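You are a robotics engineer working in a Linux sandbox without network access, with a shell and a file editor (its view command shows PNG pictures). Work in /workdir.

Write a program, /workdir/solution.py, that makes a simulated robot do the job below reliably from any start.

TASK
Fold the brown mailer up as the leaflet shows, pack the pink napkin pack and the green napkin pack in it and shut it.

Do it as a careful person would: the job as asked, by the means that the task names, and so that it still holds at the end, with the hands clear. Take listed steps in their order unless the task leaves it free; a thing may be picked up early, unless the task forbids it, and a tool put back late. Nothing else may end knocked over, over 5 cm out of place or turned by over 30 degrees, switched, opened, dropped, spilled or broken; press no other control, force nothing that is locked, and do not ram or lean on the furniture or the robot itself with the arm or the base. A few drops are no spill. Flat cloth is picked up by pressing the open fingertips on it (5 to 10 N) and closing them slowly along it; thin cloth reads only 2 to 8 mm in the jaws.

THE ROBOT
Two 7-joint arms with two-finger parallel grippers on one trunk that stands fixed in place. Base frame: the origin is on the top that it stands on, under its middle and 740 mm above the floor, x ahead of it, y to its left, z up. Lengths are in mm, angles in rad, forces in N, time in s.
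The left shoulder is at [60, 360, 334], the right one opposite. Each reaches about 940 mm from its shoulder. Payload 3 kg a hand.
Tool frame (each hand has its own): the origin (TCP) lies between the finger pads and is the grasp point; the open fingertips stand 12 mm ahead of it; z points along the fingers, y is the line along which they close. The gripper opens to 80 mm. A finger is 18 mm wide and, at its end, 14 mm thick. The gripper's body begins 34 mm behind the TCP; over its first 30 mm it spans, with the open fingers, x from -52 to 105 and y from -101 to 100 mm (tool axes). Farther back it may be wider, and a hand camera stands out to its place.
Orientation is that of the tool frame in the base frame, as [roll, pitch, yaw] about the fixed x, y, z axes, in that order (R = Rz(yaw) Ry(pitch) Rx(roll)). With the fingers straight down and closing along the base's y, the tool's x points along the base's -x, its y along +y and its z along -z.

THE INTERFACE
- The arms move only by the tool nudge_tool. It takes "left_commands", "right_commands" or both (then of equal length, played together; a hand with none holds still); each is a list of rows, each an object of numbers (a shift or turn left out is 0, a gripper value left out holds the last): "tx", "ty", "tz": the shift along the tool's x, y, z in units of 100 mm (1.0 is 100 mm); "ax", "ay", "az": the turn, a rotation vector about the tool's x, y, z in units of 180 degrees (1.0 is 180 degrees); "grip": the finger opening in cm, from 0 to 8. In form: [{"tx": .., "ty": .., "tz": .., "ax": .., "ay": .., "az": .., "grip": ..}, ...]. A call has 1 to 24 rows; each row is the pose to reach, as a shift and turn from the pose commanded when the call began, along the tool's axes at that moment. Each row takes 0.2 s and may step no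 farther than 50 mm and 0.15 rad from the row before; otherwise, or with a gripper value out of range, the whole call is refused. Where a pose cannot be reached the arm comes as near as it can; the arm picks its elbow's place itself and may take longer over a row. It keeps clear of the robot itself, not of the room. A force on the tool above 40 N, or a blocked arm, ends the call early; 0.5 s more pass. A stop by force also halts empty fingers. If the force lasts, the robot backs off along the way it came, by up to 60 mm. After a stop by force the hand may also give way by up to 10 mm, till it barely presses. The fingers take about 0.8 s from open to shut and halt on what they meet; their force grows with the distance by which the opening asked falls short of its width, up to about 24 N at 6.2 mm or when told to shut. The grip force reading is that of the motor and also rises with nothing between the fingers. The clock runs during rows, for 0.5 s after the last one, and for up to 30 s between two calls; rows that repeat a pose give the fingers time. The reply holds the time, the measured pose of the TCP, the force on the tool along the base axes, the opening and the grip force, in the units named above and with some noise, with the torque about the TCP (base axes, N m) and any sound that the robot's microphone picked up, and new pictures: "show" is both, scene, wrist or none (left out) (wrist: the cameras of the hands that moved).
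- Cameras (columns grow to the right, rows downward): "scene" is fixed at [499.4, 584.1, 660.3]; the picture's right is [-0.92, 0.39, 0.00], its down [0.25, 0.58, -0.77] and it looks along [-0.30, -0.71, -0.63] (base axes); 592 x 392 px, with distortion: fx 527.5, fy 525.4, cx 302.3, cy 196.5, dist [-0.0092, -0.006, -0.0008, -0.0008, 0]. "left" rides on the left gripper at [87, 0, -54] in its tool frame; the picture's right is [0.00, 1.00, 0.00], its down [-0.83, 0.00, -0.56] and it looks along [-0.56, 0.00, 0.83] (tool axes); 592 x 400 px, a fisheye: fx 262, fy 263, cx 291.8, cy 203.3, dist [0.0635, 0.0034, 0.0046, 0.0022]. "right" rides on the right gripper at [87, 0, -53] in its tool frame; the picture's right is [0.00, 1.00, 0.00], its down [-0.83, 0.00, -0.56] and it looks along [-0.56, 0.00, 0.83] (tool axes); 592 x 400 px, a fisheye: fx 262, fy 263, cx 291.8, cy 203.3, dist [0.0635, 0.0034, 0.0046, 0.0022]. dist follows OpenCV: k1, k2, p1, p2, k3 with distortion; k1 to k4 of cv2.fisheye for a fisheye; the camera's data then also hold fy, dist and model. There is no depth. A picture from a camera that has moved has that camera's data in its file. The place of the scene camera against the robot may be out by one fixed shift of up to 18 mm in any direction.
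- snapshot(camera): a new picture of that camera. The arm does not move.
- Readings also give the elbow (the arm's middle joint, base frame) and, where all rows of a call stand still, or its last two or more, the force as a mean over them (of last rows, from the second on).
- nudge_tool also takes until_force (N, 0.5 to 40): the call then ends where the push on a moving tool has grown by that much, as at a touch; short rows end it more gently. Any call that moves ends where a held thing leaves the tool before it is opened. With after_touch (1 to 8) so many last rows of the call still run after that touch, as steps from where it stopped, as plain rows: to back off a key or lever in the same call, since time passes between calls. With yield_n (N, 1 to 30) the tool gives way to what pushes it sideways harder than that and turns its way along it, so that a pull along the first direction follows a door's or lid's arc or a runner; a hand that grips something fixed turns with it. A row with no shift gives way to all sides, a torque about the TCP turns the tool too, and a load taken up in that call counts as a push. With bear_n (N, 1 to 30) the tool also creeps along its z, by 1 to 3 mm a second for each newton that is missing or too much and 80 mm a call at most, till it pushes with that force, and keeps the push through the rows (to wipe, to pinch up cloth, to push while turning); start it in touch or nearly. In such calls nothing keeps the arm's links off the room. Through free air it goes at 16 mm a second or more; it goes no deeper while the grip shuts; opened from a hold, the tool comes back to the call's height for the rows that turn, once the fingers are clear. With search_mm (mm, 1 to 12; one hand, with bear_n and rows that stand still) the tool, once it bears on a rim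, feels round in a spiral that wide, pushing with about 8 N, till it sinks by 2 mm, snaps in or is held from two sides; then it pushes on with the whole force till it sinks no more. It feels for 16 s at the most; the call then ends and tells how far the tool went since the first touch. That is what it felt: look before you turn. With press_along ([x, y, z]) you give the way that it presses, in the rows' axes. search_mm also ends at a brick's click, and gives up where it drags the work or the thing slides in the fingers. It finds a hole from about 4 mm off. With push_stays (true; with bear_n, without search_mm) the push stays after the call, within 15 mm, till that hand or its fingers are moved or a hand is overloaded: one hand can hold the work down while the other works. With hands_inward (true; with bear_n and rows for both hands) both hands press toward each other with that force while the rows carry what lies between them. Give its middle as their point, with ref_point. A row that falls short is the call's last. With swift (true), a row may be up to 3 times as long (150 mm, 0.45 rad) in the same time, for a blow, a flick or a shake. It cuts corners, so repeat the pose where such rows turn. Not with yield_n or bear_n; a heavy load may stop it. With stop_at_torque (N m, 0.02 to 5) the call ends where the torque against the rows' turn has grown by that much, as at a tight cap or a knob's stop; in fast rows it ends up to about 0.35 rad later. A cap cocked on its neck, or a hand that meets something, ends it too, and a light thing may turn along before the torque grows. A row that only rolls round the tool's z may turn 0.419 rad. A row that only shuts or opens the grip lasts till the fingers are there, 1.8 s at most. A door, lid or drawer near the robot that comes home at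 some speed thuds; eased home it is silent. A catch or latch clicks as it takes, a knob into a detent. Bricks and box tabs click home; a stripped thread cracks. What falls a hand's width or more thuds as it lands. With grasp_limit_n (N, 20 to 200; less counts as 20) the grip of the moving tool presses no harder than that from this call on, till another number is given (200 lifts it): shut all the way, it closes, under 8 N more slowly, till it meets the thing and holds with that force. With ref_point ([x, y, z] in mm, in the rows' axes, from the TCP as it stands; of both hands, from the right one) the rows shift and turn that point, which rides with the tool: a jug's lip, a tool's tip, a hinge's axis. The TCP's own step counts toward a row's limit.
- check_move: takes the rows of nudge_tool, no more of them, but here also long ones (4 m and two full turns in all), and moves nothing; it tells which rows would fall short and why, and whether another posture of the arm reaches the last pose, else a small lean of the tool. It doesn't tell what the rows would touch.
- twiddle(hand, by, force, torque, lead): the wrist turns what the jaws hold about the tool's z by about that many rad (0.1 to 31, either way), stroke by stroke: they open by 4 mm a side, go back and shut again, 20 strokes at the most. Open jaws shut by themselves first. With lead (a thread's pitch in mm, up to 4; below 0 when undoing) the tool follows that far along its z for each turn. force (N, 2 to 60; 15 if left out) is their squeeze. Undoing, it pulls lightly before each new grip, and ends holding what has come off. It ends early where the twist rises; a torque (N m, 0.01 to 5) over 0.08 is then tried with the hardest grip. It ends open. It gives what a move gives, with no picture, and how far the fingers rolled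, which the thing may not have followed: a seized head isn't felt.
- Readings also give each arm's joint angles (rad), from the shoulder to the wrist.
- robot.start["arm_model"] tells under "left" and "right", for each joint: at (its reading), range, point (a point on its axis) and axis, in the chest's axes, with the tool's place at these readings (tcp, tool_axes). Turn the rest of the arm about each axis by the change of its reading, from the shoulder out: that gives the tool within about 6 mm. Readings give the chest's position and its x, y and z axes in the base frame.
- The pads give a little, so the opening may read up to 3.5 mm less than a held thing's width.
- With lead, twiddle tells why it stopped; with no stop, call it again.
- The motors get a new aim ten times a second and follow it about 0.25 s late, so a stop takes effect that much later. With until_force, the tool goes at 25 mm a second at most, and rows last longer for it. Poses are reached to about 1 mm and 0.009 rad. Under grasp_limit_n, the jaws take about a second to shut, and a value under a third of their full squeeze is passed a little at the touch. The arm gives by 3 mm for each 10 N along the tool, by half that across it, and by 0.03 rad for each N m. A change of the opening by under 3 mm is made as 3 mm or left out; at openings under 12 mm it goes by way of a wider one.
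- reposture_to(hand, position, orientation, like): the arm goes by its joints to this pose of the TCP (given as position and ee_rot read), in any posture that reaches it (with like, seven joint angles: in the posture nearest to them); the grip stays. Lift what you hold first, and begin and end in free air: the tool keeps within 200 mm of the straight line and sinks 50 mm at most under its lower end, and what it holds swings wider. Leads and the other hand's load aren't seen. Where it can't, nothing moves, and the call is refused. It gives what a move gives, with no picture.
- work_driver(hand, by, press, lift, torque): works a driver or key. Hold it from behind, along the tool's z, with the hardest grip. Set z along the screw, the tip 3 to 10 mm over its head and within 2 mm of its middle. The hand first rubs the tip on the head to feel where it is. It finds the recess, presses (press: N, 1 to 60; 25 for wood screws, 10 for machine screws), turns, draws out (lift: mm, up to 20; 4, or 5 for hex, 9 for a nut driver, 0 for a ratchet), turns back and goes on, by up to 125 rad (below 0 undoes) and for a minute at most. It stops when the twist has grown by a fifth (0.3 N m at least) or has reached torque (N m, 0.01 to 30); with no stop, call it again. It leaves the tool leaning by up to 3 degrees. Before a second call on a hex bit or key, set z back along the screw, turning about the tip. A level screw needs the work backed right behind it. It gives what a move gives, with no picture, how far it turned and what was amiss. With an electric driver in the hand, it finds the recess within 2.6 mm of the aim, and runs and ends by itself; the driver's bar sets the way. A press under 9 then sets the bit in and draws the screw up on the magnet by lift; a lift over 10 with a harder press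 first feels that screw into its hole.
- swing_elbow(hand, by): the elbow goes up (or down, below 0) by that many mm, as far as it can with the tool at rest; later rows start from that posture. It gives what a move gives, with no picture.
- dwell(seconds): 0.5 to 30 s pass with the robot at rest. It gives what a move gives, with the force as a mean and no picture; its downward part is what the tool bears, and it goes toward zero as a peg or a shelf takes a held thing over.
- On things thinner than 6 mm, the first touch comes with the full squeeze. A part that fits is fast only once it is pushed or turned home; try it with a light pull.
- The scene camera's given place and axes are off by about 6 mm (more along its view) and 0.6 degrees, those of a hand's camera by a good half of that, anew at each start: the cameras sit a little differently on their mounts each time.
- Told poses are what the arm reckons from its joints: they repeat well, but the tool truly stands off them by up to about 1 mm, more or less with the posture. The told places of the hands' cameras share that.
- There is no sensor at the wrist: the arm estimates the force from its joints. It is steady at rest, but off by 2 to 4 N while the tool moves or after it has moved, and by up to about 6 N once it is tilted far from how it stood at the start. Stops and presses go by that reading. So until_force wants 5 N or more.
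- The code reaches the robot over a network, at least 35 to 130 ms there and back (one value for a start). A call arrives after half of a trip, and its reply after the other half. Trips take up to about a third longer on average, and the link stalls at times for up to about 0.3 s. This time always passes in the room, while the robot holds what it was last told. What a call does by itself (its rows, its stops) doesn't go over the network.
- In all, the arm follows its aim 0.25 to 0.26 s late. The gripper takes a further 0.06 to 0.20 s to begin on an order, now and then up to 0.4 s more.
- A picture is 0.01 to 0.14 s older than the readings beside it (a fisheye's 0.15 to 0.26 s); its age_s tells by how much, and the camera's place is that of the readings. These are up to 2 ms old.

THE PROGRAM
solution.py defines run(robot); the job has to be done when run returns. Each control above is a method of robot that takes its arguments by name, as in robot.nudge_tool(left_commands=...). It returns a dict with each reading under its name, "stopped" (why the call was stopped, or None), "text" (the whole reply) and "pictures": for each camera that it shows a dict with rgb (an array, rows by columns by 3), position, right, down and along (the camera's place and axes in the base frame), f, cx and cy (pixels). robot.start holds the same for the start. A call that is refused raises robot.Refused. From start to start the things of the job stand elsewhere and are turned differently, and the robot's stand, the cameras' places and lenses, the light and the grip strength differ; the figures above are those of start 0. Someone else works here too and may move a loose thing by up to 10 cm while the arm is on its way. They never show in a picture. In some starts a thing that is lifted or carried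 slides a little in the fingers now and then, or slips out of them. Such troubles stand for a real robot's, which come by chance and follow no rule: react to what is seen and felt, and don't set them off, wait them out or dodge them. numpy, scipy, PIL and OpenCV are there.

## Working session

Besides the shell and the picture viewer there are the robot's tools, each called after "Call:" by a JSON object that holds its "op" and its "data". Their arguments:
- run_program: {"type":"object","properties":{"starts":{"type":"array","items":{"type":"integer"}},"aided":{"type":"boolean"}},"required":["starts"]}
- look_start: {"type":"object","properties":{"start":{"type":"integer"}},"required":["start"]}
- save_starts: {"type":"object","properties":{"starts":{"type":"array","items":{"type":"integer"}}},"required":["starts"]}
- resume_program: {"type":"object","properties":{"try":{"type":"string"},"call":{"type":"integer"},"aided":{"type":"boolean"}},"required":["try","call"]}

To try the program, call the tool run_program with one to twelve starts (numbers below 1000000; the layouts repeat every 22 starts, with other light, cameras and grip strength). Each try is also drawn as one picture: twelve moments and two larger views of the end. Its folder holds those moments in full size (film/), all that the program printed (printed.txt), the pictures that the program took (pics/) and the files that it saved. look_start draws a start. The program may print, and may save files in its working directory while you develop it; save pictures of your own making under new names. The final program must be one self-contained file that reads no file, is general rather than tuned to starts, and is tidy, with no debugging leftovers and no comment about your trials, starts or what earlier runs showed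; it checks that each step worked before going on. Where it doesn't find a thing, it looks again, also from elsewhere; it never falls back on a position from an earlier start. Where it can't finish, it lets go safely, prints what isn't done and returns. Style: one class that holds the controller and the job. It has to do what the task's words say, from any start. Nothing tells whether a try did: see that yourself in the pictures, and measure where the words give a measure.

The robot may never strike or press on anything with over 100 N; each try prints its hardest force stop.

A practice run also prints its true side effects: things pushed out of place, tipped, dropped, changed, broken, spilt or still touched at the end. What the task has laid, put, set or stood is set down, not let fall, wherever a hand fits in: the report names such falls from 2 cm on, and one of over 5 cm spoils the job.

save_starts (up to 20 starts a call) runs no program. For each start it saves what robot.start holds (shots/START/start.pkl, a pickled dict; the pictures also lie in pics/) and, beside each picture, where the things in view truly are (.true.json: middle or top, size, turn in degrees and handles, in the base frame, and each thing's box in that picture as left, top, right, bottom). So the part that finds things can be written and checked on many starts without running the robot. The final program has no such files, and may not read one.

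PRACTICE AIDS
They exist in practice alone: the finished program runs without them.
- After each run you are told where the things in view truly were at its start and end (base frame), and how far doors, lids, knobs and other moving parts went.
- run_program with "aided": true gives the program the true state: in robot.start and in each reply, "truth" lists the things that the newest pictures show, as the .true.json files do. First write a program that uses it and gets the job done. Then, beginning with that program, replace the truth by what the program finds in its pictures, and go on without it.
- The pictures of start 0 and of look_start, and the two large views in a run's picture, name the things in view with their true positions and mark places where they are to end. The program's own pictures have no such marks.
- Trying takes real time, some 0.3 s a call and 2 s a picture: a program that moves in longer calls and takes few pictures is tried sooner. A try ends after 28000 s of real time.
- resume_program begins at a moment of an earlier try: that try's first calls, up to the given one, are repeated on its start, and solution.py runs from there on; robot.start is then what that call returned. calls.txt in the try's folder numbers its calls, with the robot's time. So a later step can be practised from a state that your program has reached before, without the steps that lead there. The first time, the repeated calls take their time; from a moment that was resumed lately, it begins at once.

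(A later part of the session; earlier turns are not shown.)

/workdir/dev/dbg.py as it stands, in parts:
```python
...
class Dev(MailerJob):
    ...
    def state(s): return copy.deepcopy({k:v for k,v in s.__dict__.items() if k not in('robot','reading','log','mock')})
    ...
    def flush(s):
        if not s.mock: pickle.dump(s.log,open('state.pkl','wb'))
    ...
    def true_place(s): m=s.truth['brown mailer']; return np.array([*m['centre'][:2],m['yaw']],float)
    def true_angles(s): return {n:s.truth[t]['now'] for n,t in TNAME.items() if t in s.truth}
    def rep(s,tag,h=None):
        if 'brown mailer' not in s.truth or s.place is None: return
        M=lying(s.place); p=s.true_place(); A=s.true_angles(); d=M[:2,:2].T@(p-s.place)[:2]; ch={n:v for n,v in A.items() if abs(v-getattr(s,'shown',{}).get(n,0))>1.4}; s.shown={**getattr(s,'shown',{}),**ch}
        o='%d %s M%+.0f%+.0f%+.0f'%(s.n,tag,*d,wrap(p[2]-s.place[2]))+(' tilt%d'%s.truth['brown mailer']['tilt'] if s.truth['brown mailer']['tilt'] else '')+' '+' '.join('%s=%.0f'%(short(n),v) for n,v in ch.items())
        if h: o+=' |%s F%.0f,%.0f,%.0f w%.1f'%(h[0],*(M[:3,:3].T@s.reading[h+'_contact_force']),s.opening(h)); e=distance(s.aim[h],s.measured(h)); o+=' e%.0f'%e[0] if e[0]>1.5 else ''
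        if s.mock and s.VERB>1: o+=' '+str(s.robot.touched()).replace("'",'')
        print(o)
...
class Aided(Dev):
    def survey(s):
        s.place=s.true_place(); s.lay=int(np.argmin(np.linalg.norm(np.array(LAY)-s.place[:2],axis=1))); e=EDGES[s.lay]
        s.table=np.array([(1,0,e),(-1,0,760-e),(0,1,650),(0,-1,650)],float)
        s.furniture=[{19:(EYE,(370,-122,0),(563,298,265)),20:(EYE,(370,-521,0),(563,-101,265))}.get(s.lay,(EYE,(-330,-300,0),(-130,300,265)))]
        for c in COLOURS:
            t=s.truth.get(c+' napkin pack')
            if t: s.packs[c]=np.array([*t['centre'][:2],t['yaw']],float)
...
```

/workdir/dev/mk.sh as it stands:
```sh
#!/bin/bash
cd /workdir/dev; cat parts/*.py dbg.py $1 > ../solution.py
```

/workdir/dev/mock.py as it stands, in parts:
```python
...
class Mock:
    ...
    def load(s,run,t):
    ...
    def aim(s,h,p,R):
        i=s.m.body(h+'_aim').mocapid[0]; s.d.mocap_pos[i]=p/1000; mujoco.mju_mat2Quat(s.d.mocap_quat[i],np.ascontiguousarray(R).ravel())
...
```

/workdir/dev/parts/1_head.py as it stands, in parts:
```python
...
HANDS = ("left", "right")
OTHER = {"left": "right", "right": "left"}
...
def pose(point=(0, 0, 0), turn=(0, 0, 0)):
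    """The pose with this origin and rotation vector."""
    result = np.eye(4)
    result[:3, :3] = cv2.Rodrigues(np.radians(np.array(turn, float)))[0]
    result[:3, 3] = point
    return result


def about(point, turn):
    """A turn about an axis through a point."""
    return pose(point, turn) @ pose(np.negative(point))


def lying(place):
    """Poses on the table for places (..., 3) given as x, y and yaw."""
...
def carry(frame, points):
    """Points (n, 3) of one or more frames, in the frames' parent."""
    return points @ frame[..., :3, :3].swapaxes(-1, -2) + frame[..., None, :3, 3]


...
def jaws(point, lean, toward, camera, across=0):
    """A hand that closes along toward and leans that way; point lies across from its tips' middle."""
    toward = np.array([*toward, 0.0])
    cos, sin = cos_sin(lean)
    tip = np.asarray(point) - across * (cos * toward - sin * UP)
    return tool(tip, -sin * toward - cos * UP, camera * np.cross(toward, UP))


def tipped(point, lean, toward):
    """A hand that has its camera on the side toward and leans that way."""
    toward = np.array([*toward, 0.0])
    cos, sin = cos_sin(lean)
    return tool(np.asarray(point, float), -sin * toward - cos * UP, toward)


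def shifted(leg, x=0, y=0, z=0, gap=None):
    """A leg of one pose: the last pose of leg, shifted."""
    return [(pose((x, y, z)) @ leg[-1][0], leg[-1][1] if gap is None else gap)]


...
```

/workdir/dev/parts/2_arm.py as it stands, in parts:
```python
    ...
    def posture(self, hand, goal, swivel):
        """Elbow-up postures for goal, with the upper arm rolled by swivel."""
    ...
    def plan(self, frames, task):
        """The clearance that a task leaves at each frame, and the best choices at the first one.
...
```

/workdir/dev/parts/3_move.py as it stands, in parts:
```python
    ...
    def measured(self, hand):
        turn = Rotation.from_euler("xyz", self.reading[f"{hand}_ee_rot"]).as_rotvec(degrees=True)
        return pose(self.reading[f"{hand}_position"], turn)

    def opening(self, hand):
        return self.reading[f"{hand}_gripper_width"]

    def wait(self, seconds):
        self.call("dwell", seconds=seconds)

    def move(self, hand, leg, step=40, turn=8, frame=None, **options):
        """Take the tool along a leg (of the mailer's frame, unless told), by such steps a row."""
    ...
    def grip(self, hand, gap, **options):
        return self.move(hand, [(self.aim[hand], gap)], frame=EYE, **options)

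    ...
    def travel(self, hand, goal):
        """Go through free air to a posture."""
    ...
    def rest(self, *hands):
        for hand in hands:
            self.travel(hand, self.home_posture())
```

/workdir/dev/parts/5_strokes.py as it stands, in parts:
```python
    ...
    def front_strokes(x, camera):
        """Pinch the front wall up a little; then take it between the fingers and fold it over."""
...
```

Call:
{"op": "run_program", "data": {"starts": [18,1], "aided": true}}

```text
start 18: the program crashed; ended at 16 s after 7 calls; force stops 1, the hardest at 40 N; side effects: mailer is still touched; picture: runs/025_start18/film.png
truly, at the start (base frame, mm): brown mailer middle [273.0, -32.0, 2.0], turned 86.0 degrees; pink napkin pack middle [264.0, -484.0, 8.0], turned -18.0 degrees; brown mailer inside top [269.0, -32.0, 3.0], turned 86.0 degrees; green napkin pack middle [283.0, 312.0, 8.0], turned -13.0 degrees; brown mailer right front ear middle [369.0, 82.0, 2.0], turned to -0.0 degrees (shut 90.0, open 0.0); brown mailer front wall middle [361.0, -38.0, 2.0], turned to 0.0 degrees (shut 90.0, open 0.0); brown mailer left front ear middle [352.0, -159.0, 2.0], turned to -0.0 degrees (shut 90.0, open 0.0); brown mailer right wall top middle [285.0, 128.0, 2.0], turned to 0.0 degrees (shut 90.0, open 0.0); brown mailer right inner wall middle [287.0, 161.0, 2.0], turned to 0.0 degrees (shut 90.0, open 0.0); brown mailer right outer wall middle [282.0, 96.0, 2.0], turned to -0.0 degrees (shut 90.0, open 0.0); brown mailer left inner wall middle [260.0, -225.0, 2.0], turned to 0.0 degrees (shut 90.0, open 0.0); brown mailer left wall top middle [262.0, -193.0, 2.0], turned to 0.0 degrees (shut 90.0, open 0.0); brown mailer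 left outer wall middle [264.0, -160.0, 2.0], turned to -0.0 degrees (shut 90.0, open 0.0)
truly, at the end (base frame, mm): brown mailer middle [270.0, -32.0, 2.0], turned 86.0 degrees; pink napkin pack middle [264.0, -484.0, 8.0], turned -18.0 degrees; brown mailer inside top [266.0, -32.0, 3.0], turned 86.0 degrees; green napkin pack middle [283.0, 312.0, 8.0], turned -13.0 degrees; brown mailer front wall middle [358.0, -39.0, 2.0], turned to 0.1 degrees (shut 90.0, open 0.0); brown mailer left front ear middle [348.0, -160.0, 2.0], turned to 0.1 degrees (shut 90.0, open 0.0); brown mailer left outer wall middle [260.0, -160.0, 2.0], turned to 0.1 degrees (shut 90.0, open 0.0); brown mailer left wall top middle [258.0, -193.0, 2.0], turned to -0.0 degrees (shut 90.0, open 0.0); brown mailer right front ear middle [366.0, 82.0, 2.0], turned to 0.0 degrees (shut 90.0, open 0.0); brown mailer left inner wall middle [255.0, -225.0, 2.0], turned to -0.0 degrees (shut 90.0, open 0.0); brown mailer back wall middle [182.0, -26.0, 2.0], turned to -0.0 degrees (shut 90.0, open 0.0); brown mailer right outer wall middle [280.0, 95.0, 2.0], turned to 0.0 degrees (shut 90.0, open 0.0); brown mailer left back ear middle [174.0, -146.0, 2.0], turned to 0.0 degrees (shut 90.0, open 0.0); brown mailer right wall top middle [282.0, 128.0, 2.0], turned to -0.0 degrees (shut 90.0, open 0.0); brown mailer right back ear middle [192.0, 95.0, 2.0], turned to 0.0 degrees (shut 90.0, open 0.0); brown mailer right inner wall middle [285.0, 160.0, 2.0], turned to -0.0 degrees (shut 90.0, open 0.0)
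truly, parts that move: brown mailer right front ear turns from 90 (shut) to 0 (open) degrees: -0 at the start, -0 to -0 on the way, 0 at the end; brown mailer front wall turns from 90 (shut) to 0 (open) degrees: 0 at the start, 0 to 0.1 on the way, 0.1 at the end; brown mailer left front ear turns from 90 (shut) to 0 (open) degrees: -0 at the start, -0 to 0.1 on the way, 0.1 at the end; brown mailer right wall top turns from 90 (shut) to 0 (open) degrees: 0 at the start, 0 to 0 on the way, -0 at the end; brown mailer right inner wall turns from 90 (shut) to 0 (open) degrees: 0 at the start, 0 to 0 on the way, -0 at the end; brown mailer right outer wall turns from 90 (shut) to 0 (open) degrees: -0 at the start, -0 to -0 on the way, 0 at the end; brown mailer left inner wall turns from 90 (shut) to 0 (open) degrees: 0 at the start, 0 to 0 on the way, -0 at the end; brown mailer left wall top turns from 90 (shut) to 0 (open) degrees: 0 at the start, 0 to 0 on the way, -0 at the end
3 raise_front M+0+0+0  |l F1,-1,1 w52.0
4 meet M-0+2+0  |l F2,-3,2 w52.5
5 press M-0+4+0  |l F6,1,18 w52.5 e8
6 raise_front M-0+3+0  |l F5,1,18 w51.5 e7
7 raise_front M-0+3+0  |l F2,-0,3 w52.5
Traceback (most recent call last):
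  File "solution.py", line 920, in run
    j.survey(); j.raise_front(); j.find_mailer(); j.mark('F')
                ~~~~~~~~~~~~~^^
  File "solution.py", line 756, in raise_front
    self.move(hand, [aim], turn=2)
    ~~~~~~~~~^^^^^^^^^^^^^^^^^^^^^
  File "solution.py", line 890, in move
    try: r=super().move(hand,leg,*a,**k)
           ~~~~~~~~~~~~^^^^^^^^^^^^^^^^^
  File "solution.py", line 443, in move
    raise Setback(f"the {hand} hand was stopped: {reply['stopped']}")
<run_path>.Setback: the left hand was stopped: stopped in row 4 (left hand): the force on the tool passed its limit at 40 N (the readings are from after the stop); the commanded pose is now the measured one

start 1: the program crashed; ended at 13 s after 6 calls; force stops 1, the hardest at 40 N; side effects: mailer front is still touched; picture: runs/025_start1/film.png
truly, at the start (base frame, mm): brown mailer middle [234.0, 10.0, 2.0], turned 72.0 degrees; pink napkin pack middle [235.0, -324.0, 8.0], turned -79.0 degrees; brown mailer inside top [231.0, 11.0, 3.0], turned 72.0 degrees; green napkin pack middle [207.0, 324.0, 8.0], turned 45.0 degrees; brown mailer left front ear middle [281.0, -132.0, 2.0], turned to -0.0 degrees (shut 90.0, open 0.0); brown mailer front wall middle [319.0, -16.0, 2.0], turned to 0.0 degrees (shut 90.0, open 0.0); brown mailer left wall top middle [186.0, -143.0, 2.0], turned to 0.0 degrees (shut 90.0, open 0.0); brown mailer left outer wall middle [196.0, -112.0, 2.0], turned to -0.0 degrees (shut 90.0, open 0.0); brown mailer left inner wall middle [176.0, -174.0, 2.0], turned to 0.0 degrees (shut 90.0, open 0.0); brown mailer right front ear middle [354.0, 99.0, 2.0], turned to -0.0 degrees (shut 90.0, open 0.0)
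truly, at the end (base frame, mm): brown mailer middle [226.0, 14.0, 2.0], turned 71.0 degrees; pink napkin pack middle [235.0, -324.0, 8.0], turned -79.0 degrees; brown mailer inside top [223.0, 15.0, 3.0], turned 71.0 degrees; green napkin pack middle [207.0, 324.0, 8.0], turned 45.0 degrees; brown mailer front wall middle [310.0, -14.0, 2.0], turned to 0.0 degrees (shut 90.0, open 0.0); brown mailer left front ear middle [270.0, -129.0, 2.0], turned to 0.1 degrees (shut 90.0, open 0.0); brown mailer left outer wall middle [185.0, -107.0, 2.0], turned to 0.2 degrees (shut 90.0, open 0.0); brown mailer right front ear middle [348.0, 101.0, 2.0], turned to 0.8 degrees (shut 90.0, open 0.0); brown mailer left wall top middle [175.0, -139.0, 2.0], turned to -0.0 degrees (shut 90.0, open 0.0); brown mailer left inner wall middle [165.0, -169.0, 2.0], turned to -0.0 degrees (shut 90.0, open 0.0); brown mailer back wall middle [142.0, 42.0, 2.0], turned to -0.0 degrees (shut 90.0, open 0.0); brown mailer right outer wall middle [267.0, 135.0, 2.0], turned to 0.0 degrees (shut 90.0, open 0.0); brown mailer left back ear middle [105.0, -73.0, 2.0], turned to 0.0 degrees (shut 90.0, open 0.0); brown mailer right wall top middle [278.0, 166.0, 2.0], turned to 0.0 degrees (shut 90.0, open 0.0); brown mailer right back ear middle [182.0, 156.0, 2.0], turned to 0.0 degrees (shut 90.0, open 0.0); brown mailer right inner wall middle [288.0, 197.0, 2.0], turned to 0.0 degrees (shut 90.0, open 0.0)
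truly, parts that move: brown mailer left front ear turns from 90 (shut) to 0 (open) degrees: -0 at the start, -0 to 0.1 on the way, 0.1 at the end; brown mailer front wall turns from 90 (shut) to 0 (open) degrees: 0 at the start, 0 to 0 on the way, 0 at the end; brown mailer left wall top turns from 90 (shut) to 0 (open) degrees: 0 at the start, 0 to 0 on the way, -0 at the end; brown mailer left outer wall turns from 90 (shut) to 0 (open) degrees: -0 at the start, -0 to 0.2 on the way, 0.2 at the end; brown mailer left inner wall turns from 90 (shut) to 0 (open) degrees: 0 at the start, 0 to 0 on the way, -0 at the end; brown mailer right front ear turns from 90 (shut) to 0 (open) degrees: -0 at the start, -0 to 0.8 on the way, 0.8 at the end; brown mailer back wall turns from 90 (shut) to 0 (open) degrees: -0 at the start, -0 to -0 on the way, -0 at the end; brown mailer right outer wall turns from 90 (shut) to 0 (open) degrees: -0 at the start, -0 to -0 on the way, 0 at the end
3 raise_front M+0+0+0  |l F-0,0,-0 w52.0
4 meet M+0+2+0  |l F1,-2,-0 w52.0
5 press M+0+2+0  |l F5,0,20 w52.2 e7
6 raise_front M+1+9-1  |l F-0,0,1 w51.2
Traceback (most recent call last):
  File "solution.py", line 920, in run
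    j.survey(); j.raise_front(); j.find_mailer(); j.mark('F')
                ~~~~~~~~~~~~~^^
  File "solution.py", line 754, in raise_front
    self.move(hand, pinch * 5)
    ~~~~~~~~~^^^^^^^^^^^^^^^^^
  File "solution.py", line 890, in move
    try: r=super().move(hand,leg,*a,**k)
           ~~~~~~~~~~~~^^^^^^^^^^^^^^^^^
  File "solution.py", line 443, in move
    raise Setback(f"the {hand} hand was stopped: {reply['stopped']}")
<run_path>.Setback: the left hand was stopped: stopped in row 1 (left hand): the force on the tool passed its limit at 40 N (the readings are from after the stop); the commanded pose is now the measured one
```

```bash
cd /workdir/dev; cat > x2.py <<'E'
def run(robot):
    j=Aided(robot); j.VERB=0; j.survey(); h='left'
    def mv(tag,leg,**k):
        try: j.move(h,leg,**k); st=''
        except Setback as e: st=' STOP '+str(e)[27:45]+str(e)[88:105]
        T=np.linalg.inv(lying(j.place))@j.measured(h); j.rep(tag+st+' tip'+str(carry(T,np.array([[0,0,12.]]))[0]),h)
    def P(x,y,z,lean=0,gap=0,across=0): return [(jaws((x,y,z),lean,(0,1),1,across),gap)]
    try:
        j.rest('right'); j.travel(h,j.posture(h,lying(j.place)@P(35,-60,80)[0][0],0))
        j.move(h,P(35,-150,8),step=25); mv('table',P(35,-150,-2.5),step=1.5); mv('drag pos',P(15,-150,-2.5),step=2)
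        j.move(h,P(15,-150,12)+P(20,0,12),step=25); mv('card',P(20,0,0.5),step=1.5); mv('drag bear10',P(20,-20,0.5),step=2,bear_n=10)
        j.move(h,shifted([(np.linalg.inv(lying(j.place))@j.aim[h],0)],z=10)); j.place=j.true_place()
        j.move(h,P(20,0,12),step=25); mv('card',P(20,0,0.5),step=1.5); mv('drag pos',P(20,20,0.5),step=2)
        for z,bear,g in ((-.5,0,49),(-.5,12,49),(-2,18,49),(-2,0,49)):
            j.move(h,shifted([(np.linalg.inv(lying(j.place))@j.aim[h],60)],z=12)); j.place=j.true_place(); print('variant',z,bear,g)
            C=lambda y,z,lean,gap=52:P(20,y,z,lean,gap,40)
            j.move(h,C(-58,12,-4),step=25); j.move(h,C(-58,5.6,-4)+C(-49,5.6,-4),step=1.5)
            mv('press',C(-49,3.5,-2.3)+C(-49,z,-1),step=1.5)
            k=dict(bear_n=bear) if bear else {}
            if bear: z=3.2
            mv('pinch',C(-48.5,z,-1,g)*4,**k)
            for l in (5,11,17): mv('lift%d'%l,C(-48.5,z,l,g),turn=1.5,**k)
    finally: j.flush()
E
./mk.sh x2.py; python3 mock.py 18 2>&1 | tail -40 | cut -c1-120 | head -12
```

```text
4 table tip[  35. -150.    0.] M+0+0+0  |l F0,0,3 w-1.0 e3
5 drag pos tip[  15.  -150.     0.1] M+0+0+0  |l F0,0,16 w-1.1 e3
7 card tip[20.  -0.   3.3] M+0+0+0  |l F0,0,11 w-0.8 e3
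8 drag bear10 tip[ 20.  -19.4   3. ] M+0-16-0  |l F0,4,10 w-0.1
11 card tip[20.  0.  3.] M+0+0+0  |l F0,0,8 w-0.1 e2
12 drag pos tip[20.  19.5  3. ] M-0+19+0  |l F0,-3,8 w-0.1 e3
variant -0.5 0 49
16 press tip[ 20.  -89.    2.2] M-0+3+0  |l F0,-0,11 w52.0 e3
17 pinch tip[ 20.  -89.1   2.2] M-0+3+0  |l F0,-5,11 w50.8 e3
18 lift5 tip[ 20.  -88.7   5.8] M-0+3+0 fw=6 |l F0,-4,10 w50.4 e3
19 lift11 tip[ 20.  -87.9   9.8] M-0+3+0 fw=12 |l F0,-4,9 w50.0 e3
20 lift17 tip[ 20.  -86.8  13.7] M-0+4+0 fw=18 |l F0,-4,9 w49.6 e3
```

Call:
{"op": "run_program", "data": {"starts": [18], "aided": true}}

```text
start 18: the program ran to its end; ended at 78 s after 44 calls; force stops 2, the hardest at 40 N; side effects: mailer is still touched; mailer front is still touched; picture: runs/026_start18/film.png
truly, at the start (base frame, mm): brown mailer middle [273.0, -32.0, 2.0], turned 86.0 degrees; pink napkin pack middle [264.0, -484.0, 8.0], turned -18.0 degrees; brown mailer inside top [269.0, -32.0, 3.0], turned 86.0 degrees; green napkin pack middle [283.0, 312.0, 8.0], turned -13.0 degrees; brown mailer right front ear middle [369.0, 82.0, 2.0], turned to -0.0 degrees (shut 90.0, open 0.0); brown mailer front wall middle [361.0, -38.0, 2.0], turned to 0.0 degrees (shut 90.0, open 0.0); brown mailer left front ear middle [352.0, -159.0, 2.0], turned to -0.0 degrees (shut 90.0, open 0.0); brown mailer right wall top middle [285.0, 128.0, 2.0], turned to 0.0 degrees (shut 90.0, open 0.0); brown mailer right inner wall middle [287.0, 161.0, 2.0], turned to 0.0 degrees (shut 90.0, open 0.0); brown mailer right outer wall middle [282.0, 96.0, 2.0], turned to -0.0 degrees (shut 90.0, open 0.0); brown mailer left inner wall middle [260.0, -225.0, 2.0], turned to 0.0 degrees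 (shut 90.0, open 0.0); brown mailer left wall top middle [262.0, -193.0, 2.0], turned to 0.0 degrees (shut 90.0, open 0.0); brown mailer left outer wall middle [264.0, -160.0, 2.0], turned to -0.0 degrees (shut 90.0, open 0.0)
truly, at the end (base frame, mm): brown mailer middle [237.0, -37.0, 2.0], turned 88.0 degrees; pink napkin pack middle [264.0, -484.0, 8.0], turned -18.0 degrees; brown mailer inside top [233.0, -37.0, 3.0], turned 88.0 degrees; green napkin pack middle [283.0, 312.0, 8.0], turned -13.0 degrees; brown mailer front wall middle [325.0, -41.0, 2.0], turned to 0.1 degrees (shut 90.0, open 0.0); brown mailer right front ear middle [329.0, 80.0, 2.0], turned to 0.0 degrees (shut 90.0, open 0.0); brown mailer right outer wall middle [242.0, 91.0, 2.0], turned to 0.0 degrees (shut 90.0, open 0.0); brown mailer left front ear middle [319.0, -162.0, 2.0], turned to 0.0 degrees (shut 90.0, open 0.0); brown mailer right wall top middle [243.0, 124.0, 2.0], turned to -0.0 degrees (shut 90.0, open 0.0); brown mailer left outer wall middle [232.0, -165.0, 2.0], turned to 0.0 degrees (shut 90.0, open 0.0); brown mailer back wall middle [148.0, -34.0, 2.0], turned to -0.1 degrees (shut 90.0, open 0.0); brown mailer right inner wall middle [244.0, 156.0, 2.0], turned to -0.0 degrees (shut 90.0, open 0.0); brown mailer left wall top middle [230.0, -198.0, 2.0], turned to 0.0 degrees (shut 90.0, open 0.0); brown mailer left back ear middle [145.0, -155.0, 2.0], turned to 0.1 degrees (shut 90.0, open 0.0); brown mailer left inner wall middle [229.0, -230.0, 2.0], turned to -0.0 degrees (shut 90.0, open 0.0); brown mailer lid middle [61.0, -30.0, 2.0], turned to 0.0 degrees (shut 90.0, open 0.0)
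truly, parts that move: brown mailer right front ear turns from 90 (shut) to 0 (open) degrees: -0 at the start, -0 to -0 on the way, 0 at the end; brown mailer front wall turns from 90 (shut) to 0 (open) degrees: 0 at the start, 0 to 0.1 on the way, 0.1 at the end; brown mailer left front ear turns from 90 (shut) to 0 (open) degrees: -0 at the start, -0 to -0 on the way, 0 at the end; brown mailer right wall top turns from 90 (shut) to 0 (open) degrees: 0 at the start, 0 to 0 on the way, -0 at the end; brown mailer right inner wall turns from 90 (shut) to 0 (open) degrees: 0 at the start, 0 to 0 on the way, -0 at the end; brown mailer right outer wall turns from 90 (shut) to 0 (open) degrees: -0 at the start, -0 to -0 on the way, 0 at the end; brown mailer left inner wall turns from 90 (shut) to 0 (open) degrees: 0 at the start, 0 to 0 on the way, -0 at the end; brown mailer left wall top turns from 90 (shut) to 0 (open) degrees: 0 at the start, 0 to 0 on the way, 0 at the end
4 table tip[  35.3 -150.1    0.6] M+0+0+0  |l F4,3,9 w0.0 e3
5 drag pos STOP stopped in row 4 (s limit at 40 N ( tip[  31.8 -151.1    0.7] M+0+0+0  |l F0,-1,2 w5.7
7 card tip[19.5  0.   3.6] M+0+0+0  |l F3,1,9 w0.0 e3
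8 drag bear10 STOP stopped in row 10 ts limit at 40 N  tip[ 19.6 -14.    3.6] M-2-6+0  |l F2,-1,1 w0.0
11 card tip[19.2  0.2  3.5] M+0+0+0  |l F4,1,9 w0.0 e3
12 drag pos tip[19.  19.8  3.8] M-2+10+0  |l F2,-4,10 w0.0 e3
variant -0.5 0 49
16 press tip[ 19.  -88.6   2.6] M-0+4+0  |l F4,2,9 w52.5 e4
17 pinch tip[ 18.7 -88.6   2.8] M-0+4+0  |l F3,-0,9 w51.2 e4
18 lift5 tip[ 18.9 -88.    6. ] M-0+3+0  |l F1,-0,7 w49.7 e3
19 lift11 tip[ 18.5 -87.2   9.7] M-1+4+0  |l F2,-1,7 w49.1 e3
20 lift17 tip[ 18.5 -86.4  13.9] M-1+3+0  |l F2,0,7 w49.1 e3
variant -0.5 12 49
24 press tip[ 18.6 -88.4   2.9] M-0+4+0  |l F2,0,11 w52.5 e4
25 pinch tip[ 18.8 -88.8   3. ] M-0+4+0  |l F4,-1,13 w50.2
26 lift5 tip[ 18.7 -87.5   6.1] M-0+4+0  |l F0,-1,14 w48.9
27 lift11 tip[ 18.8 -87.1   9.7] M-0+4+0  |l F-2,-0,13 w49.4
28 lift17 tip[ 19.7 -86.6  13.2] M+1+4+0  |l F-1,1,14 w49.1
variant -2 18 49
32 press tip[ 21.9 -93.1   2.9] M-1+6+0  |l F5,-4,27 w51.7 e7
33 pinch tip[ 22.  -91.7   3.2] M-1+6+0  |l F3,-2,17 w48.6
34 lift5 tip[ 21.3 -89.7   5.5] M-1+7+0  |l F6,-5,19 w47.3
35 lift11 tip[ 19.4 -86.2   8.8] M-4+10+0  |l F7,-5,19 w47.3
36 lift17 tip[ 19.2 -86.   11.2] M-4+10+0  |l F3,0,16 w47.8
variant -2 0 49
40 press tip[ 20.3 -93.1   2.8] M-1+6+0  |l F4,-4,29 w51.0 e7
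41 pinch tip[ 20.  -91.5   2.8] M-1+6+0  |l F8,-0,31 w47.8 e6
42 lift5 tip[ 19.9 -91.7   5.7] M-1+6+0  |l F7,-3,26 w48.9 e5
43 lift11 tip[ 19.9 -90.5   8.5] M-1+6+0  |l F7,-6,24 w47.8 e4
44 lift17 tip[ 19.9 -88.7  12.5] M-1+6+0  |l F4,-6,23 w47.3 e3
```

```bash
cd /workdir/runs; ls 005_start18/pics | head -40; python3 -c "
import cv2,glob
f=sorted(glob.glob('005_start18/pics/*left.png'))
ims=[cv2.imread(x) for x in f[-4:]]
import numpy as np
cv2.imwrite('/workdir/v/a.png',np.vstack([np.hstack(ims[:2]),np.hstack(ims[2:])]))"
```

```text
000_left.json
000_left.png
000_right.json
000_right.png
000_scene.json
000_scene.png
003_left.json
003_left.png
006_left.json
006_left.png
008_left.json
008_left.png
011_left.json
011_left.png
013_left.json
013_left.png
019_left.json
019_left.png
021_left.json
021_left.png
025_left.json
025_left.png
030_left.json
030_left.png
```

View /workdir/v/a.png

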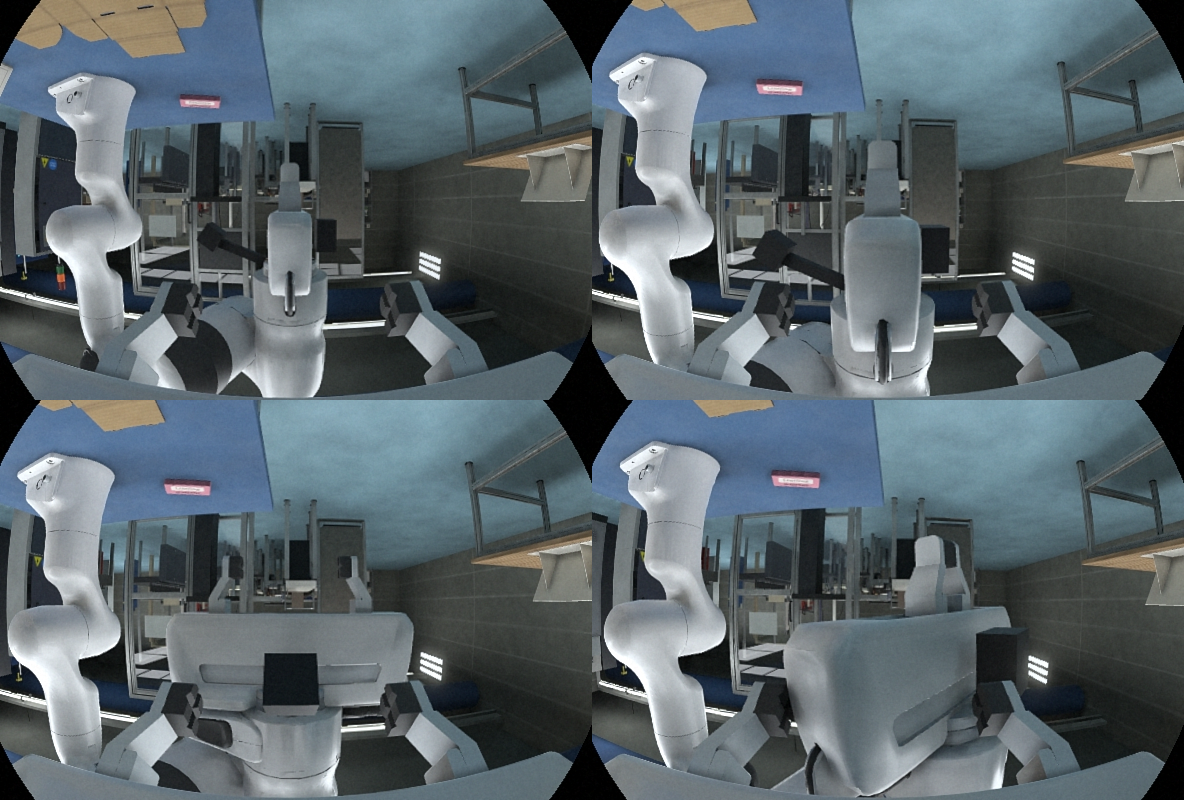

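```bash
cd /workdir/dev; cat > x2.py <<'E'
def run(robot):
    j=Aided(robot); j.VERB=0; j.survey(); h='left'
    def here(): return [(np.linalg.inv(lying(j.place))@j.aim[h],None)]
    def mv(tag,leg,**k):
        try: j.move(h,leg,**k); st=''
        except Setback as e: st=' STOP '+str(e)[38:45]
        T=np.linalg.inv(lying(j.place))@j.measured(h); j.rep(tag+st+' tip'+str(carry(T,np.array([[0,0,12.]]))[0]),h); return not st
    def up(): j.move(h,shifted(here(),z=14)); j.place=j.true_place()
    try:
        j.rest('right'); j.travel(h,j.posture(h,lying(j.place)@jaws((35,-60,80),0,(0,1),1),0))
        for kind,back,z,l0 in (('wall',1.5,-1,-4),('wall',0,-2,-5),('ear',1.5,-.5,-3),('ear',0,-.5,-4)):
            print('variant',kind,back,z,l0)
            if kind=='wall': C=lambda d,z,lean,gap=52:[(jaws((20,-51.5+d,z),lean,(0,1),1,40),gap)]
            else: C=lambda d,z,lean,gap=48:[(jaws((148-62-d,-81,z),lean,(-1,0),-1,38),gap)]
            g=C(0,0,0)[0][1]-3.2
            j.move(h,C(-6,30,-4),step=25); j.move(h,C(-6,9,-4),step=25); j.move(h,C(-6,5.2,-4),step=1.5); mv('meet',C(2,5.2,-4)+C(2-back,5.2,-4),step=1.5)
            d=2-back; ok=mv('press',C(d,z,l0),step=1.5) and mv('pinch',C(d+1,z,l0,g)*4)
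            for l in (0,3,7,12,20,28):
                if ok: ok=mv('lift%d'%l,C(d+1,z,l,g),turn=1.5)
                if l==7 and max(j.true_angles()['front wall'],j.true_angles().get('right front ear',0))<2: break
            j.grip(h,g+15); up()
        for lean,dz,step,way in ((0,1.2,5,-1),(0,1.2,5,1),(20,1.5,5,-1),(20,1.5,5,1),(0,2,10,-1),(0,.6,10,1)):
            D=lambda y,z:[(tipped((0,y,z),lean,(0,-1)),60)]
            j.move(h,D(-30*way,40),step=25); j.move(h,D(-30*way,12),step=25); j.move(h,D(-30*way,1+8.75*np.sin(np.radians(lean))),step=1.5)
            z=carry(j.measured(h),np.array([[0,0,12.]]))[0,2]-dz; j.move(h,D(-30*way,z))
            mv('drag lean%d dz%.1f step%d by%d'%(lean,dz,step,60*way),D(30*way,z),step=step); up()
    finally: j.flush()
E
./mk.sh x2.py; python3 mock.py 18 2>&1 | tail -70 | cut -c1-120 | tail -22
```

```text
38 lift3 tip[122.7 -81.    4.5] M-2+0-0 rfe=5 |l F3,-0,10 w45.4 e3
39 lift7 tip[122.4 -81.    6.9] M-2+1-0 rfe=9 |l F3,-0,10 w45.2 e3
40 lift12 tip[121.7 -81.   10.1] M-2+1-0 rfe=14 |l F3,-0,9 w45.0 e3
41 lift20 tip[120.1 -81.   15. ] M-2+1-0 rfe=22 |l F2,0,9 w44.6 e2
42 lift28 tip[117.7 -81.   19.6] M-2+1-0 rfe=7 |l F1,0,9 w44.1 e2
variant ear 0 -0.5 -4
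48 meet tip[122.  -81.    2.6] M-1+0-0  |l F0,-0,0 w48.0
49 press tip[122.1 -81.    2.1] M-1+1-0  |l F-1,-0,18 w47.8 e5
50 pinch tip[122.6 -81.    2.2] M-1+0-0  |l F9,0,17 w46.4 e6
51 lift0 tip[121.5 -81.    3.5] M-2+0-0 rfe=9 |l F4,0,13 w46.3 e4
52 lift3 tip[121.3 -81.    5.1] M-3+0-0 rfe=12 |l F4,-0,12 w46.2 e4
53 lift7 tip[120.9 -81.    7.2] M-3+0-0 rfe=16 |l F3,-0,10 w46.2 e3
54 lift12 tip[120.3 -81.   10.2] M-3+0-0 rfe=21 |l F3,-0,10 w45.7 e3
55 lift20 tip[118.6 -81.   15. ] M-3+0-0 rfe=30 |l F3,0,10 w45.0 e3
56 lift28 tip[116.3 -81.   19.6] M-3+0-0 rfe=39 |l F2,0,9 w44.4 e2
63 drag lean0 dz1.2 step5 by-60 tip[ -0.  -29.7   3. ] M+0-57+0 rfe=17 |l F-0,2,4 w60.0
69 drag lean0 dz1.2 step5 by60 tip[ 0.  29.7  3. ] M+0+57-0  |l F0,-2,4 w60.0
75 drag lean20 dz1.5 step5 by-60 tip[  0.  -29.9   6. ] M+0-59+0  |l F0,2,6 w60.0 e2
81 drag lean20 dz1.5 step5 by60 tip[-0.  29.4  5.9] M+0+58-0  |l F-0,-2,5 w60.0 e2
87 drag lean0 dz2.0 step10 by-60 tip[ -0.  -29.6   3. ] M+0-58+0  |l F-0,3,7 w60.0 e2
93 drag lean0 dz0.6 step10 by60 tip[-0.  29.9  3. ] M+0+54+0  |l F-0,-1,2 w60.0
real 28.952967643737793
```

Call:
{"op": "run_program", "data": {"starts": [18], "aided": true}}

```text
start 18: the program ran to its end; ended at 120 s after 83 calls; force stops 4, the hardest at 40 N; side effects: none; picture: runs/027_start18/film.png
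truly, at the start (base frame, mm): brown mailer middle [273.0, -32.0, 2.0], turned 86.0 degrees; pink napkin pack middle [264.0, -484.0, 8.0], turned -18.0 degrees; brown mailer inside top [269.0, -32.0, 3.0], turned 86.0 degrees; green napkin pack middle [283.0, 312.0, 8.0], turned -13.0 degrees; brown mailer right front ear middle [369.0, 82.0, 2.0], turned to -0.0 degrees (shut 90.0, open 0.0); brown mailer front wall middle [361.0, -38.0, 2.0], turned to 0.0 degrees (shut 90.0, open 0.0); brown mailer left front ear middle [352.0, -159.0, 2.0], turned to -0.0 degrees (shut 90.0, open 0.0); brown mailer right wall top middle [285.0, 128.0, 2.0], turned to 0.0 degrees (shut 90.0, open 0.0); brown mailer right inner wall middle [287.0, 161.0, 2.0], turned to 0.0 degrees (shut 90.0, open 0.0); brown mailer right outer wall middle [282.0, 96.0, 2.0], turned to -0.0 degrees (shut 90.0, open 0.0); brown mailer left inner wall middle [260.0, -225.0, 2.0], turned to 0.0 degrees (shut 90.0, open 0.0); brown mailer left wall top middle [262.0, -193.0, 2.0], turned to 0.0 degrees (shut 90.0, open 0.0); brown mailer left outer wall middle [264.0, -160.0, 2.0], turned to -0.0 degrees (shut 90.0, open 0.0)
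truly, at the end (base frame, mm): brown mailer middle [244.0, -55.0, 2.0], turned 84.0 degrees; pink napkin pack middle [264.0, -484.0, 8.0], turned -18.0 degrees; brown mailer inside top [240.0, -55.0, 3.0], turned 84.0 degrees; green napkin pack middle [283.0, 312.0, 8.0], turned -13.0 degrees; brown mailer front wall middle [331.0, -64.0, 2.0], turned to 0.1 degrees (shut 90.0, open 0.0); brown mailer back wall middle [155.0, -46.0, 2.0], turned to 0.0 degrees (shut 90.0, open 0.0); brown mailer right outer wall middle [257.0, 72.0, 2.0], turned to 0.2 degrees (shut 90.0, open 0.0); brown mailer left outer wall middle [230.0, -182.0, 2.0], turned to 0.1 degrees (shut 90.0, open 0.0); brown mailer right front ear middle [343.0, 56.0, 6.0], turned to 10.2 degrees (shut 90.0, open 0.0); brown mailer left front ear middle [318.0, -185.0, 2.0], turned to 0.0 degrees (shut 90.0, open 0.0); brown mailer right back ear middle [170.0, 74.0, 2.0], turned to 0.0 degrees (shut 90.0, open 0.0); brown mailer left back ear middle [144.0, -166.0, 2.0], turned to 0.1 degrees (shut 90.0, open 0.0); brown mailer right wall top middle [260.0, 105.0, 2.0], turned to -0.0 degrees (shut 90.0, open 0.0); brown mailer left wall top middle [227.0, -215.0, 2.0], turned to 0.0 degrees (shut 90.0, open 0.0); brown mailer lid middle [69.0, -37.0, 2.0], turned to -0.0 degrees (shut 90.0, open 0.0); brown mailer right inner wall middle [264.0, 137.0, 2.0], turned to -0.0 degrees (shut 90.0, open 0.0)
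truly, parts that move: brown mailer right front ear turns from 90 (shut) to 0 (open) degrees: -0 at the start, -0 to 32 on the way, 10.2 at the end; brown mailer front wall turns from 90 (shut) to 0 (open) degrees: 0 at the start, 0 to 0.1 on the way, 0.1 at the end; brown mailer left front ear turns from 90 (shut) to 0 (open) degrees: -0 at the start, -0 to -0 on the way, 0 at the end; brown mailer right wall top turns from 90 (shut) to 0 (open) degrees: 0 at the start, 0 to 0 on the way, -0 at the end; brown mailer right inner wall turns from 90 (shut) to 0 (open) degrees: 0 at the start, 0 to 0 on the way, -0 at the end; brown mailer right outer wall turns from 90 (shut) to 0 (open) degrees: -0 at the start, -0 to 0.2 on the way, 0.2 at the end; brown mailer left inner wall turns from 90 (shut) to 0 (open) degrees: 0 at the start, 0 to 0 on the way, -0 at the end; brown mailer left wall top turns from 90 (shut) to 0 (open) degrees: 0 at the start, 0 to 0 on the way, 0 at the end
variant wall 1.5 -1 -4
6 meet tip[ 20.1 -91.1   3.3] M-0+1+0  |l F-0,-2,3 w52.0
7 press tip[ 20.2 -91.8   2.6] M-0+1+0  |l F5,3,17 w51.2 e6
8 pinch tip[ 20.  -92.8   2.7] M-0+1+0  |l F4,-4,13 w48.6 e7
9 lift0 tip[ 20.1 -91.2   3.3] M-0+3+0  |l F2,-3,9 w48.4 e4
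10 lift3 tip[ 19.7 -90.2   4.9] M-0+3+0  |l F4,-1,10 w48.1 e4
11 lift7 tip[ 19.4 -89.8   7.1] M-0+3+0  |l F3,-1,9 w47.8 e3
variant wall 0 -2 -5
17 meet tip[ 20.  -89.7   3.3] M-0+2+0  |l F3,-3,4 w52.5
18 press tip[ 20.  -90.4   2.9] M-0+2+0  |l F7,3,22 w51.2 e8
19 pinch tip[ 19.8 -91.7   2.7] M-0+2+0  |l F6,-5,19 w48.6 e9
20 lift0 tip[ 19.2 -90.2   3.3] M-0+4+0  |l F2,-4,13 w48.1 e6
21 lift3 tip[ 19.1 -89.7   4.9] M-0+4+0  |l F1,-4,11 w47.3 e5
22 lift7 tip[ 19.3 -89.4   7.1] M-0+4+0  |l F2,-4,11 w47.3 e4
variant ear 1.5 -0.5 -3
28 meet tip[123.4 -81.6   3.3] M-2+1+0  |l F1,2,6 w48.1
29 press tip[123.3 -81.5   2.3] M-2+1+0  |l F2,2,15 w47.8 e5
30 pinch tip[123.4 -81.5   2.3] M-2-0+0  |l F5,2,16 w47.6 e5
31 lift0 STOP row 3 ( tip[123.2 -81.6   2.6] M-3+1-1  |l F1,0,1 w44.7
variant ear 0 -0.5 -4
37 meet tip[122.7 -81.4   2.8] M-2+1+0  |l F4,-2,4 w48.4
38 press tip[122.4 -81.3   2.3] M-2+1+0  |l F7,1,19 w48.9 e5
39 pinch tip[123.  -81.2   2.3] M-2+1+0  |l F11,1,20 w47.6 e6
40 lift0 tip[120.8 -82.    3.2] M-4+1+0 rfe=2 |l F5,-1,12 w47.1 e4
41 lift3 tip[120.4 -81.8   5.2] M-5+1+0 rfe=5 |l F4,-1,12 w46.8 e4
42 lift7 tip[119.8 -81.7   7.4] M-5+1+0 rfe=9 |l F4,-0,10 w46.8 e3
43 lift12 tip[119.4 -81.6  10.4] M-5+1+0 rfe=14 |l F1,-2,9 w46.8 e3
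44 lift20 tip[117.8 -81.6  15.6] M-5+1+0 rfe=23 |l F2,-1,10 w46.0 e3
45 lift28 tip[115.4 -81.4  20.2] M-5+1+0 rfe=32 |l F1,-1,11 w45.5 e3
52 drag lean0 dz1.2 step5 by-60 STOP row 6 ( tip[-0.4 10.9  3.6] M-1-10+0 rfe=10 |l F3,-1,1 w59.8
58 drag lean0 dz1.2 step5 by60 tip[-0.3 29.5  3.7] M-2+12+0  |l F1,-2,3 w59.8
64 drag lean20 dz1.5 step5 by-60 tip[ -0.4 -29.5   6.5] M-2-25+0  |l F0,2,4 w59.8
70 drag lean20 dz1.5 step5 by60 tip[-0.5 30.2  6.3] M-2+30+0  |l F2,-3,4 w59.8 e2
76 drag lean0 dz2.0 step10 by-60 STOP row 2 ( tip[ 0.  27.6  3.7] M+0-1+0  |l F2,-1,2 w59.8
82 drag lean0 dz0.6 step10 by60 STOP row 6 ( tip[-0.6  2.   3.6] M-1+6+0  |l F1,-1,1 w59.8
```

```bash
cd /workdir/dev; cat > rd.py <<'E'
import pickle,sys,numpy as np
ns={}; exec(open('/workdir/dev/parts/1_head.py').read(),ns); globals().update(ns)
np.set_printoptions(precision=1,suppress=True,linewidth=200)
L=pickle.load(open(sys.argv[1]+'/state.pkl','rb')); h=sys.argv[2]
for r in L:
    s=r['state']; d=r['reading']
    if not int(sys.argv[3])<=s['n']<=int(sys.argv[4]): continue
    M=np.linalg.inv(lying(s['place'])); T=M@pose(d[h+'_position'],Rotation.from_euler('xyz',d[h+'_ee_rot']).as_rotvec(degrees=True)); A=M@s['aim'][h]; w=d[h+'_gripper_width']
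    print(s['n'],'z',np.degrees(T[:2,2]),'cmd',np.degrees(A[:2,2]),'pads',carry(T,np.array([[0,w/2,12],[0,-w/2,12]])).ravel(),'w',w,'g',d[h+'_grip_force'],'F',M[:3,:3]@d[h+'_contact_force'],'T',M[:3,:3]@d[h+'_wrist_torque'])
E
python3 rd.py ../runs/025_start18 left 3 8; echo; python3 rd.py ../runs/027_start18 left 17 22; python3 rd.py ../runs/027_start18 left 28 31; python3 rd.py ../runs/027_start18 left 37 45
```

```text
3 z [0.1 3.8] cmd [0. 4.] pads [ -35.5 -123.7    6.6  -35.5  -71.8   10.1] w 52.0 g 0.1 F [ 1.  -0.9  0.8] T [0.2 0.  0.1]
4 z [-0.   3.9] cmd [0. 4.] pads [ -35.6 -116.     1.7  -35.7  -63.6    5.2] w 52.5 g 1.1 F [ 2.4 -3.4  2.1] T [-0.1  0.1  0. ]
5 z [0.1 1.1] cmd [-0.   0.5] pads [ -35.8 -114.7    2.2  -35.6  -62.2    3.2] w 52.5 g 0.7 F [ 6.   1.2 18.1] T [0.5 0.2 0.1]
6 z [-0.2  1.4] cmd [-0.   0.5] pads [ -36.  -114.1    2.   -35.7  -62.6    3.2] w 51.5 g 8.5 F [ 4.9  1.2 18.1] T [ 0.7  0.  -0.2]
7 z [-0.  -4.7] cmd [-0.  -4.7] pads [ -36.5 -115.5    8.8  -36.1  -63.2    4.5] w 52.5 g 0.0 F [ 1.6 -0.4  3.3] T [ 0.1  0.4 -0. ]

17 z [0.  3.8] cmd [-0.  4.] pads [  20.1 -115.9    1.6   19.9  -63.5    5. ] w 52.5 g 1.0 F [ 2.8 -3.1  3.9] T [-0.2  0.   0.2]
18 z [0.  3.5] cmd [-0.  5.] pads [  20.1 -115.9    1.3   19.9  -64.8    4.5] w 51.2 g 0.1 F [ 6.6  3.1 22.3] T [-0.9 -0.   0.4]
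19 z [-0.   3.3] cmd [-0.  5.] pads [  20.  -115.9    1.3   19.6  -67.4    4.1] w 48.6 g 1.7 F [ 5.6 -4.9 19.4] T [-0.8  0.1  0.3]
20 z [-0.3  0.2] cmd [0. 0.] pads [  19.2 -114.3    3.2   19.2  -66.2    3.4] w 48.1 g 0.3 F [ 1.9 -4.  13.3] T [0.3 0.  0.1]
21 z [-0.2 -2.7] cmd [ 0. -3.] pads [  19.1 -113.3    6.    19.1  -66.     3.8] w 47.3 g 0.1 F [ 1.1 -4.  10.6] T [ 0.4  0.2 -0.1]
22 z [-0.1 -6.4] cmd [ 0. -7.] pads [  19.2 -112.9    9.7   19.3  -65.9    4.4] w 47.3 g 0.0 F [ 2.1 -4.2 10.8] T [ 0.5  0.  -0.1]
28 z [-3.9 -0.1] cmd [-4. -0.] pads [ 99.4 -81.6   5.  147.4 -81.7   1.7] w 48.1 g 0.2 F [1.2 1.6 5.6] T [-0.1 -0.   0.1]
29 z [-2.6 -0.2] cmd [-3. -0.] pads [ 99.5 -81.5   3.4 147.2 -81.5   1.2] w 47.8 g 0.0 F [ 1.8  2.  15.2] T [ 0.1 -0.   0.1]
30 z [-2.6 -0.2] cmd [-3. -0.] pads [ 99.7 -81.5   3.4 147.2 -81.5   1.2] w 47.6 g 6.2 F [ 5.2  1.8 16.3] T [ 0.1 -0.1  0. ]
31 z [-2.6 -0.2] cmd [-2.6 -0.2] pads [100.9 -81.5   3.6 145.6 -81.7   1.6] w 44.7 g 0.2 F [1.  0.1 1.3] T [ 0.1  0.1 -0. ]
37 z [-3.5 -0.1] cmd [-4. -0.] pads [ 98.6 -81.4   4.3 146.9 -81.3   1.3] w 48.4 g 0.6 F [ 3.7 -1.6  4. ] T [ 0.2  0.3 -0.1]
38 z [-2.7 -0.2] cmd [-4. -0.] pads [ 98.  -81.4   3.5 146.8 -81.3   1.2] w 48.9 g 1.8 F [ 6.6  1.  18.8] T [ 0.3 -0.2 -0. ]
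39 z [-2.7 -0.2] cmd [-4. -0.] pads [ 99.2 -81.2   3.4 146.7 -81.2   1.2] w 47.6 g 6.6 F [10.8  1.  20.4] T [ 0.3 -0.2  0. ]
40 z [-0.4 -0.4] cmd [ 0. -0.] pads [ 97.3 -82.    3.4 144.4 -82.    3. ] w 47.1 g 4.8 F [ 4.8 -0.9 12. ] T [0.1 0.7 0. ]
41 z [ 2.6 -0.1] cmd [3. 0.] pads [ 97.1 -81.8   4.1 143.8 -81.8   6.3] w 46.8 g 5.0 F [ 4.5 -0.8 11.8] T [0.1 0.6 0.1]
42 z [ 6.5 -0.1] cmd [7. 0.] pads [ 96.6 -81.7   4.7 143.1 -81.7  10. ] w 46.8 g 4.2 F [ 3.7 -0.3  9.8] T [ 0.   0.8 -0.1]
43 z [11.5 -0.1] cmd [11.9  0. ] pads [ 96.5 -81.7   5.7 142.3 -81.6  15.2] w 46.8 g 3.6 F [ 1.4 -2.3  9. ] T [ 0.2  0.6 -0.1]
44 z [19.3 -0.3] cmd [19.6  0. ] pads [ 96.1 -81.7   7.9 139.4 -81.5  23.3] w 46.0 g 3.1 F [ 2.3 -0.6 10.1] T [-0.1  0.5 -0.1]
45 z [26.8 -0. ] cmd [26.9  0. ] pads [ 95.3 -81.6   9.6 135.5 -81.3  30.8] w 45.5 g 1.4 F [ 1.4 -1.2 11. ] T [-0.1  0.4  0. ]
```

```bash
cd /workdir/dev; cat > x2.py <<'E'
def run(robot):
    j=Aided(robot); j.VERB=0; j.survey()
    ways=[j.front_strokes(x,c) for x in (-35,35,-70,70) for c in (1,-1)]; keys=[(x,c) for x in (-35,35,-70,70) for c in (1,-1)]
    (gap,(_,(first,q),_)),h=max([(j.plan(lying(j.place)[None],(h,list(zip(*ways)),[])),h) for h in HANDS],key=lambda p:p[0][0])
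    X,cam=keys[[w[0] is first for w in ways].index(True)]; print(h,X,cam,gap)
    def here(): return [(np.linalg.inv(lying(j.place))@j.aim[h],None)]
    def mv(tag,leg,**k):
        try: j.move(h,leg,**k); st=''
        except Setback as e: st=' STOP '+str(e)[38:45]
        T=np.linalg.inv(lying(j.place))@j.measured(h); w=j.opening(h); P=carry(T,np.array([[0,w/2,12],[0,-w/2,12]])); P=P[np.argsort(P[:,1])]
        j.rep(tag+st+' z%.1f,%.1f g%.0f'%(*P[:,2],j.reading[h+'_grip_force']),h); return not st
    def up(): j.move(h,shifted(here(),z=14)); j.place=j.true_place()
    try:
        j.rest(OTHER[h]); j.travel(h,q)
        for close,l0,side in ((5.5,-3,0),(4.5,-3,3),(7,-3,0),(3.5,-3,0)):
            print('variant',close,l0,side)
            C=lambda d,z,lean,gap=52:[(jaws((X,-51.5+d,z),lean,(0,1),cam,40)@about((8.75,0,12),(0,-side,0)),gap)]
            g=52-close
            j.move(h,C(-6,30,-4),step=25); j.move(h,C(-6,9,-4),step=25); j.move(h,C(-6,5.2,-4),step=1.5); j.move(h,C(2,5.2,-4),step=1.5)
            ok=mv('press',C(2.7,-2.9,l0),step=1.5) and mv('pinch',C(3.5,-2.9,l0,g)*4)
            for l,z in ((0,-4.5),(5,-4.3),(12,-4),(22,-3.6),(32,-3.2)):
                if ok: ok=mv('lift%d'%l,C(3.5,z,l,g),turn=1.5)
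                if l>=5 and j.true_angles()['front wall']<2: break
            if j.true_angles()['front wall']>25: j.wait(3)
            j.grip(h,g+15); up(); j.rep('up')
            if j.true_angles()['front wall']>8: break
    finally: j.flush()
E
./mk.sh x2.py; python3 mock.py 8 2>&1 | tail -70 | cut -c1-120 | tail -22
```

```text
right 35 -1 [1.3]
variant 5.5 -3 0
7 press z0.6,2.9 g0 M-0+2+0  |r F-0,-3,22 w52.1 e7
8 pinch z0.6,2.8 g8 M-0+3+0  |r F0,-11,22 w48.4 e7
9 lift0 z1.9,2.9 g7 M-0+4+0  |r F-0,-8,23 w48.3 e7
10 lift5 z7.0,3.8 g6 M-0+4+0 fw=6 |r F-0,-8,21 w48.1 e6
11 lift12 z14.3,5.4 g5 M-0+5+0 fw=12 |r F0,-8,20 w47.8 e6
12 lift22 z24.7,7.9 g3 M-0+5+0 fw=22 |r F0,-7,19 w47.2 e5
13 lift32 z33.7,10.2 g-5 M-0+6+0 fw=10 |r F-0,-2,16 w45.2 e4
15 up M+0+0+0 
real 5.545562982559204
```

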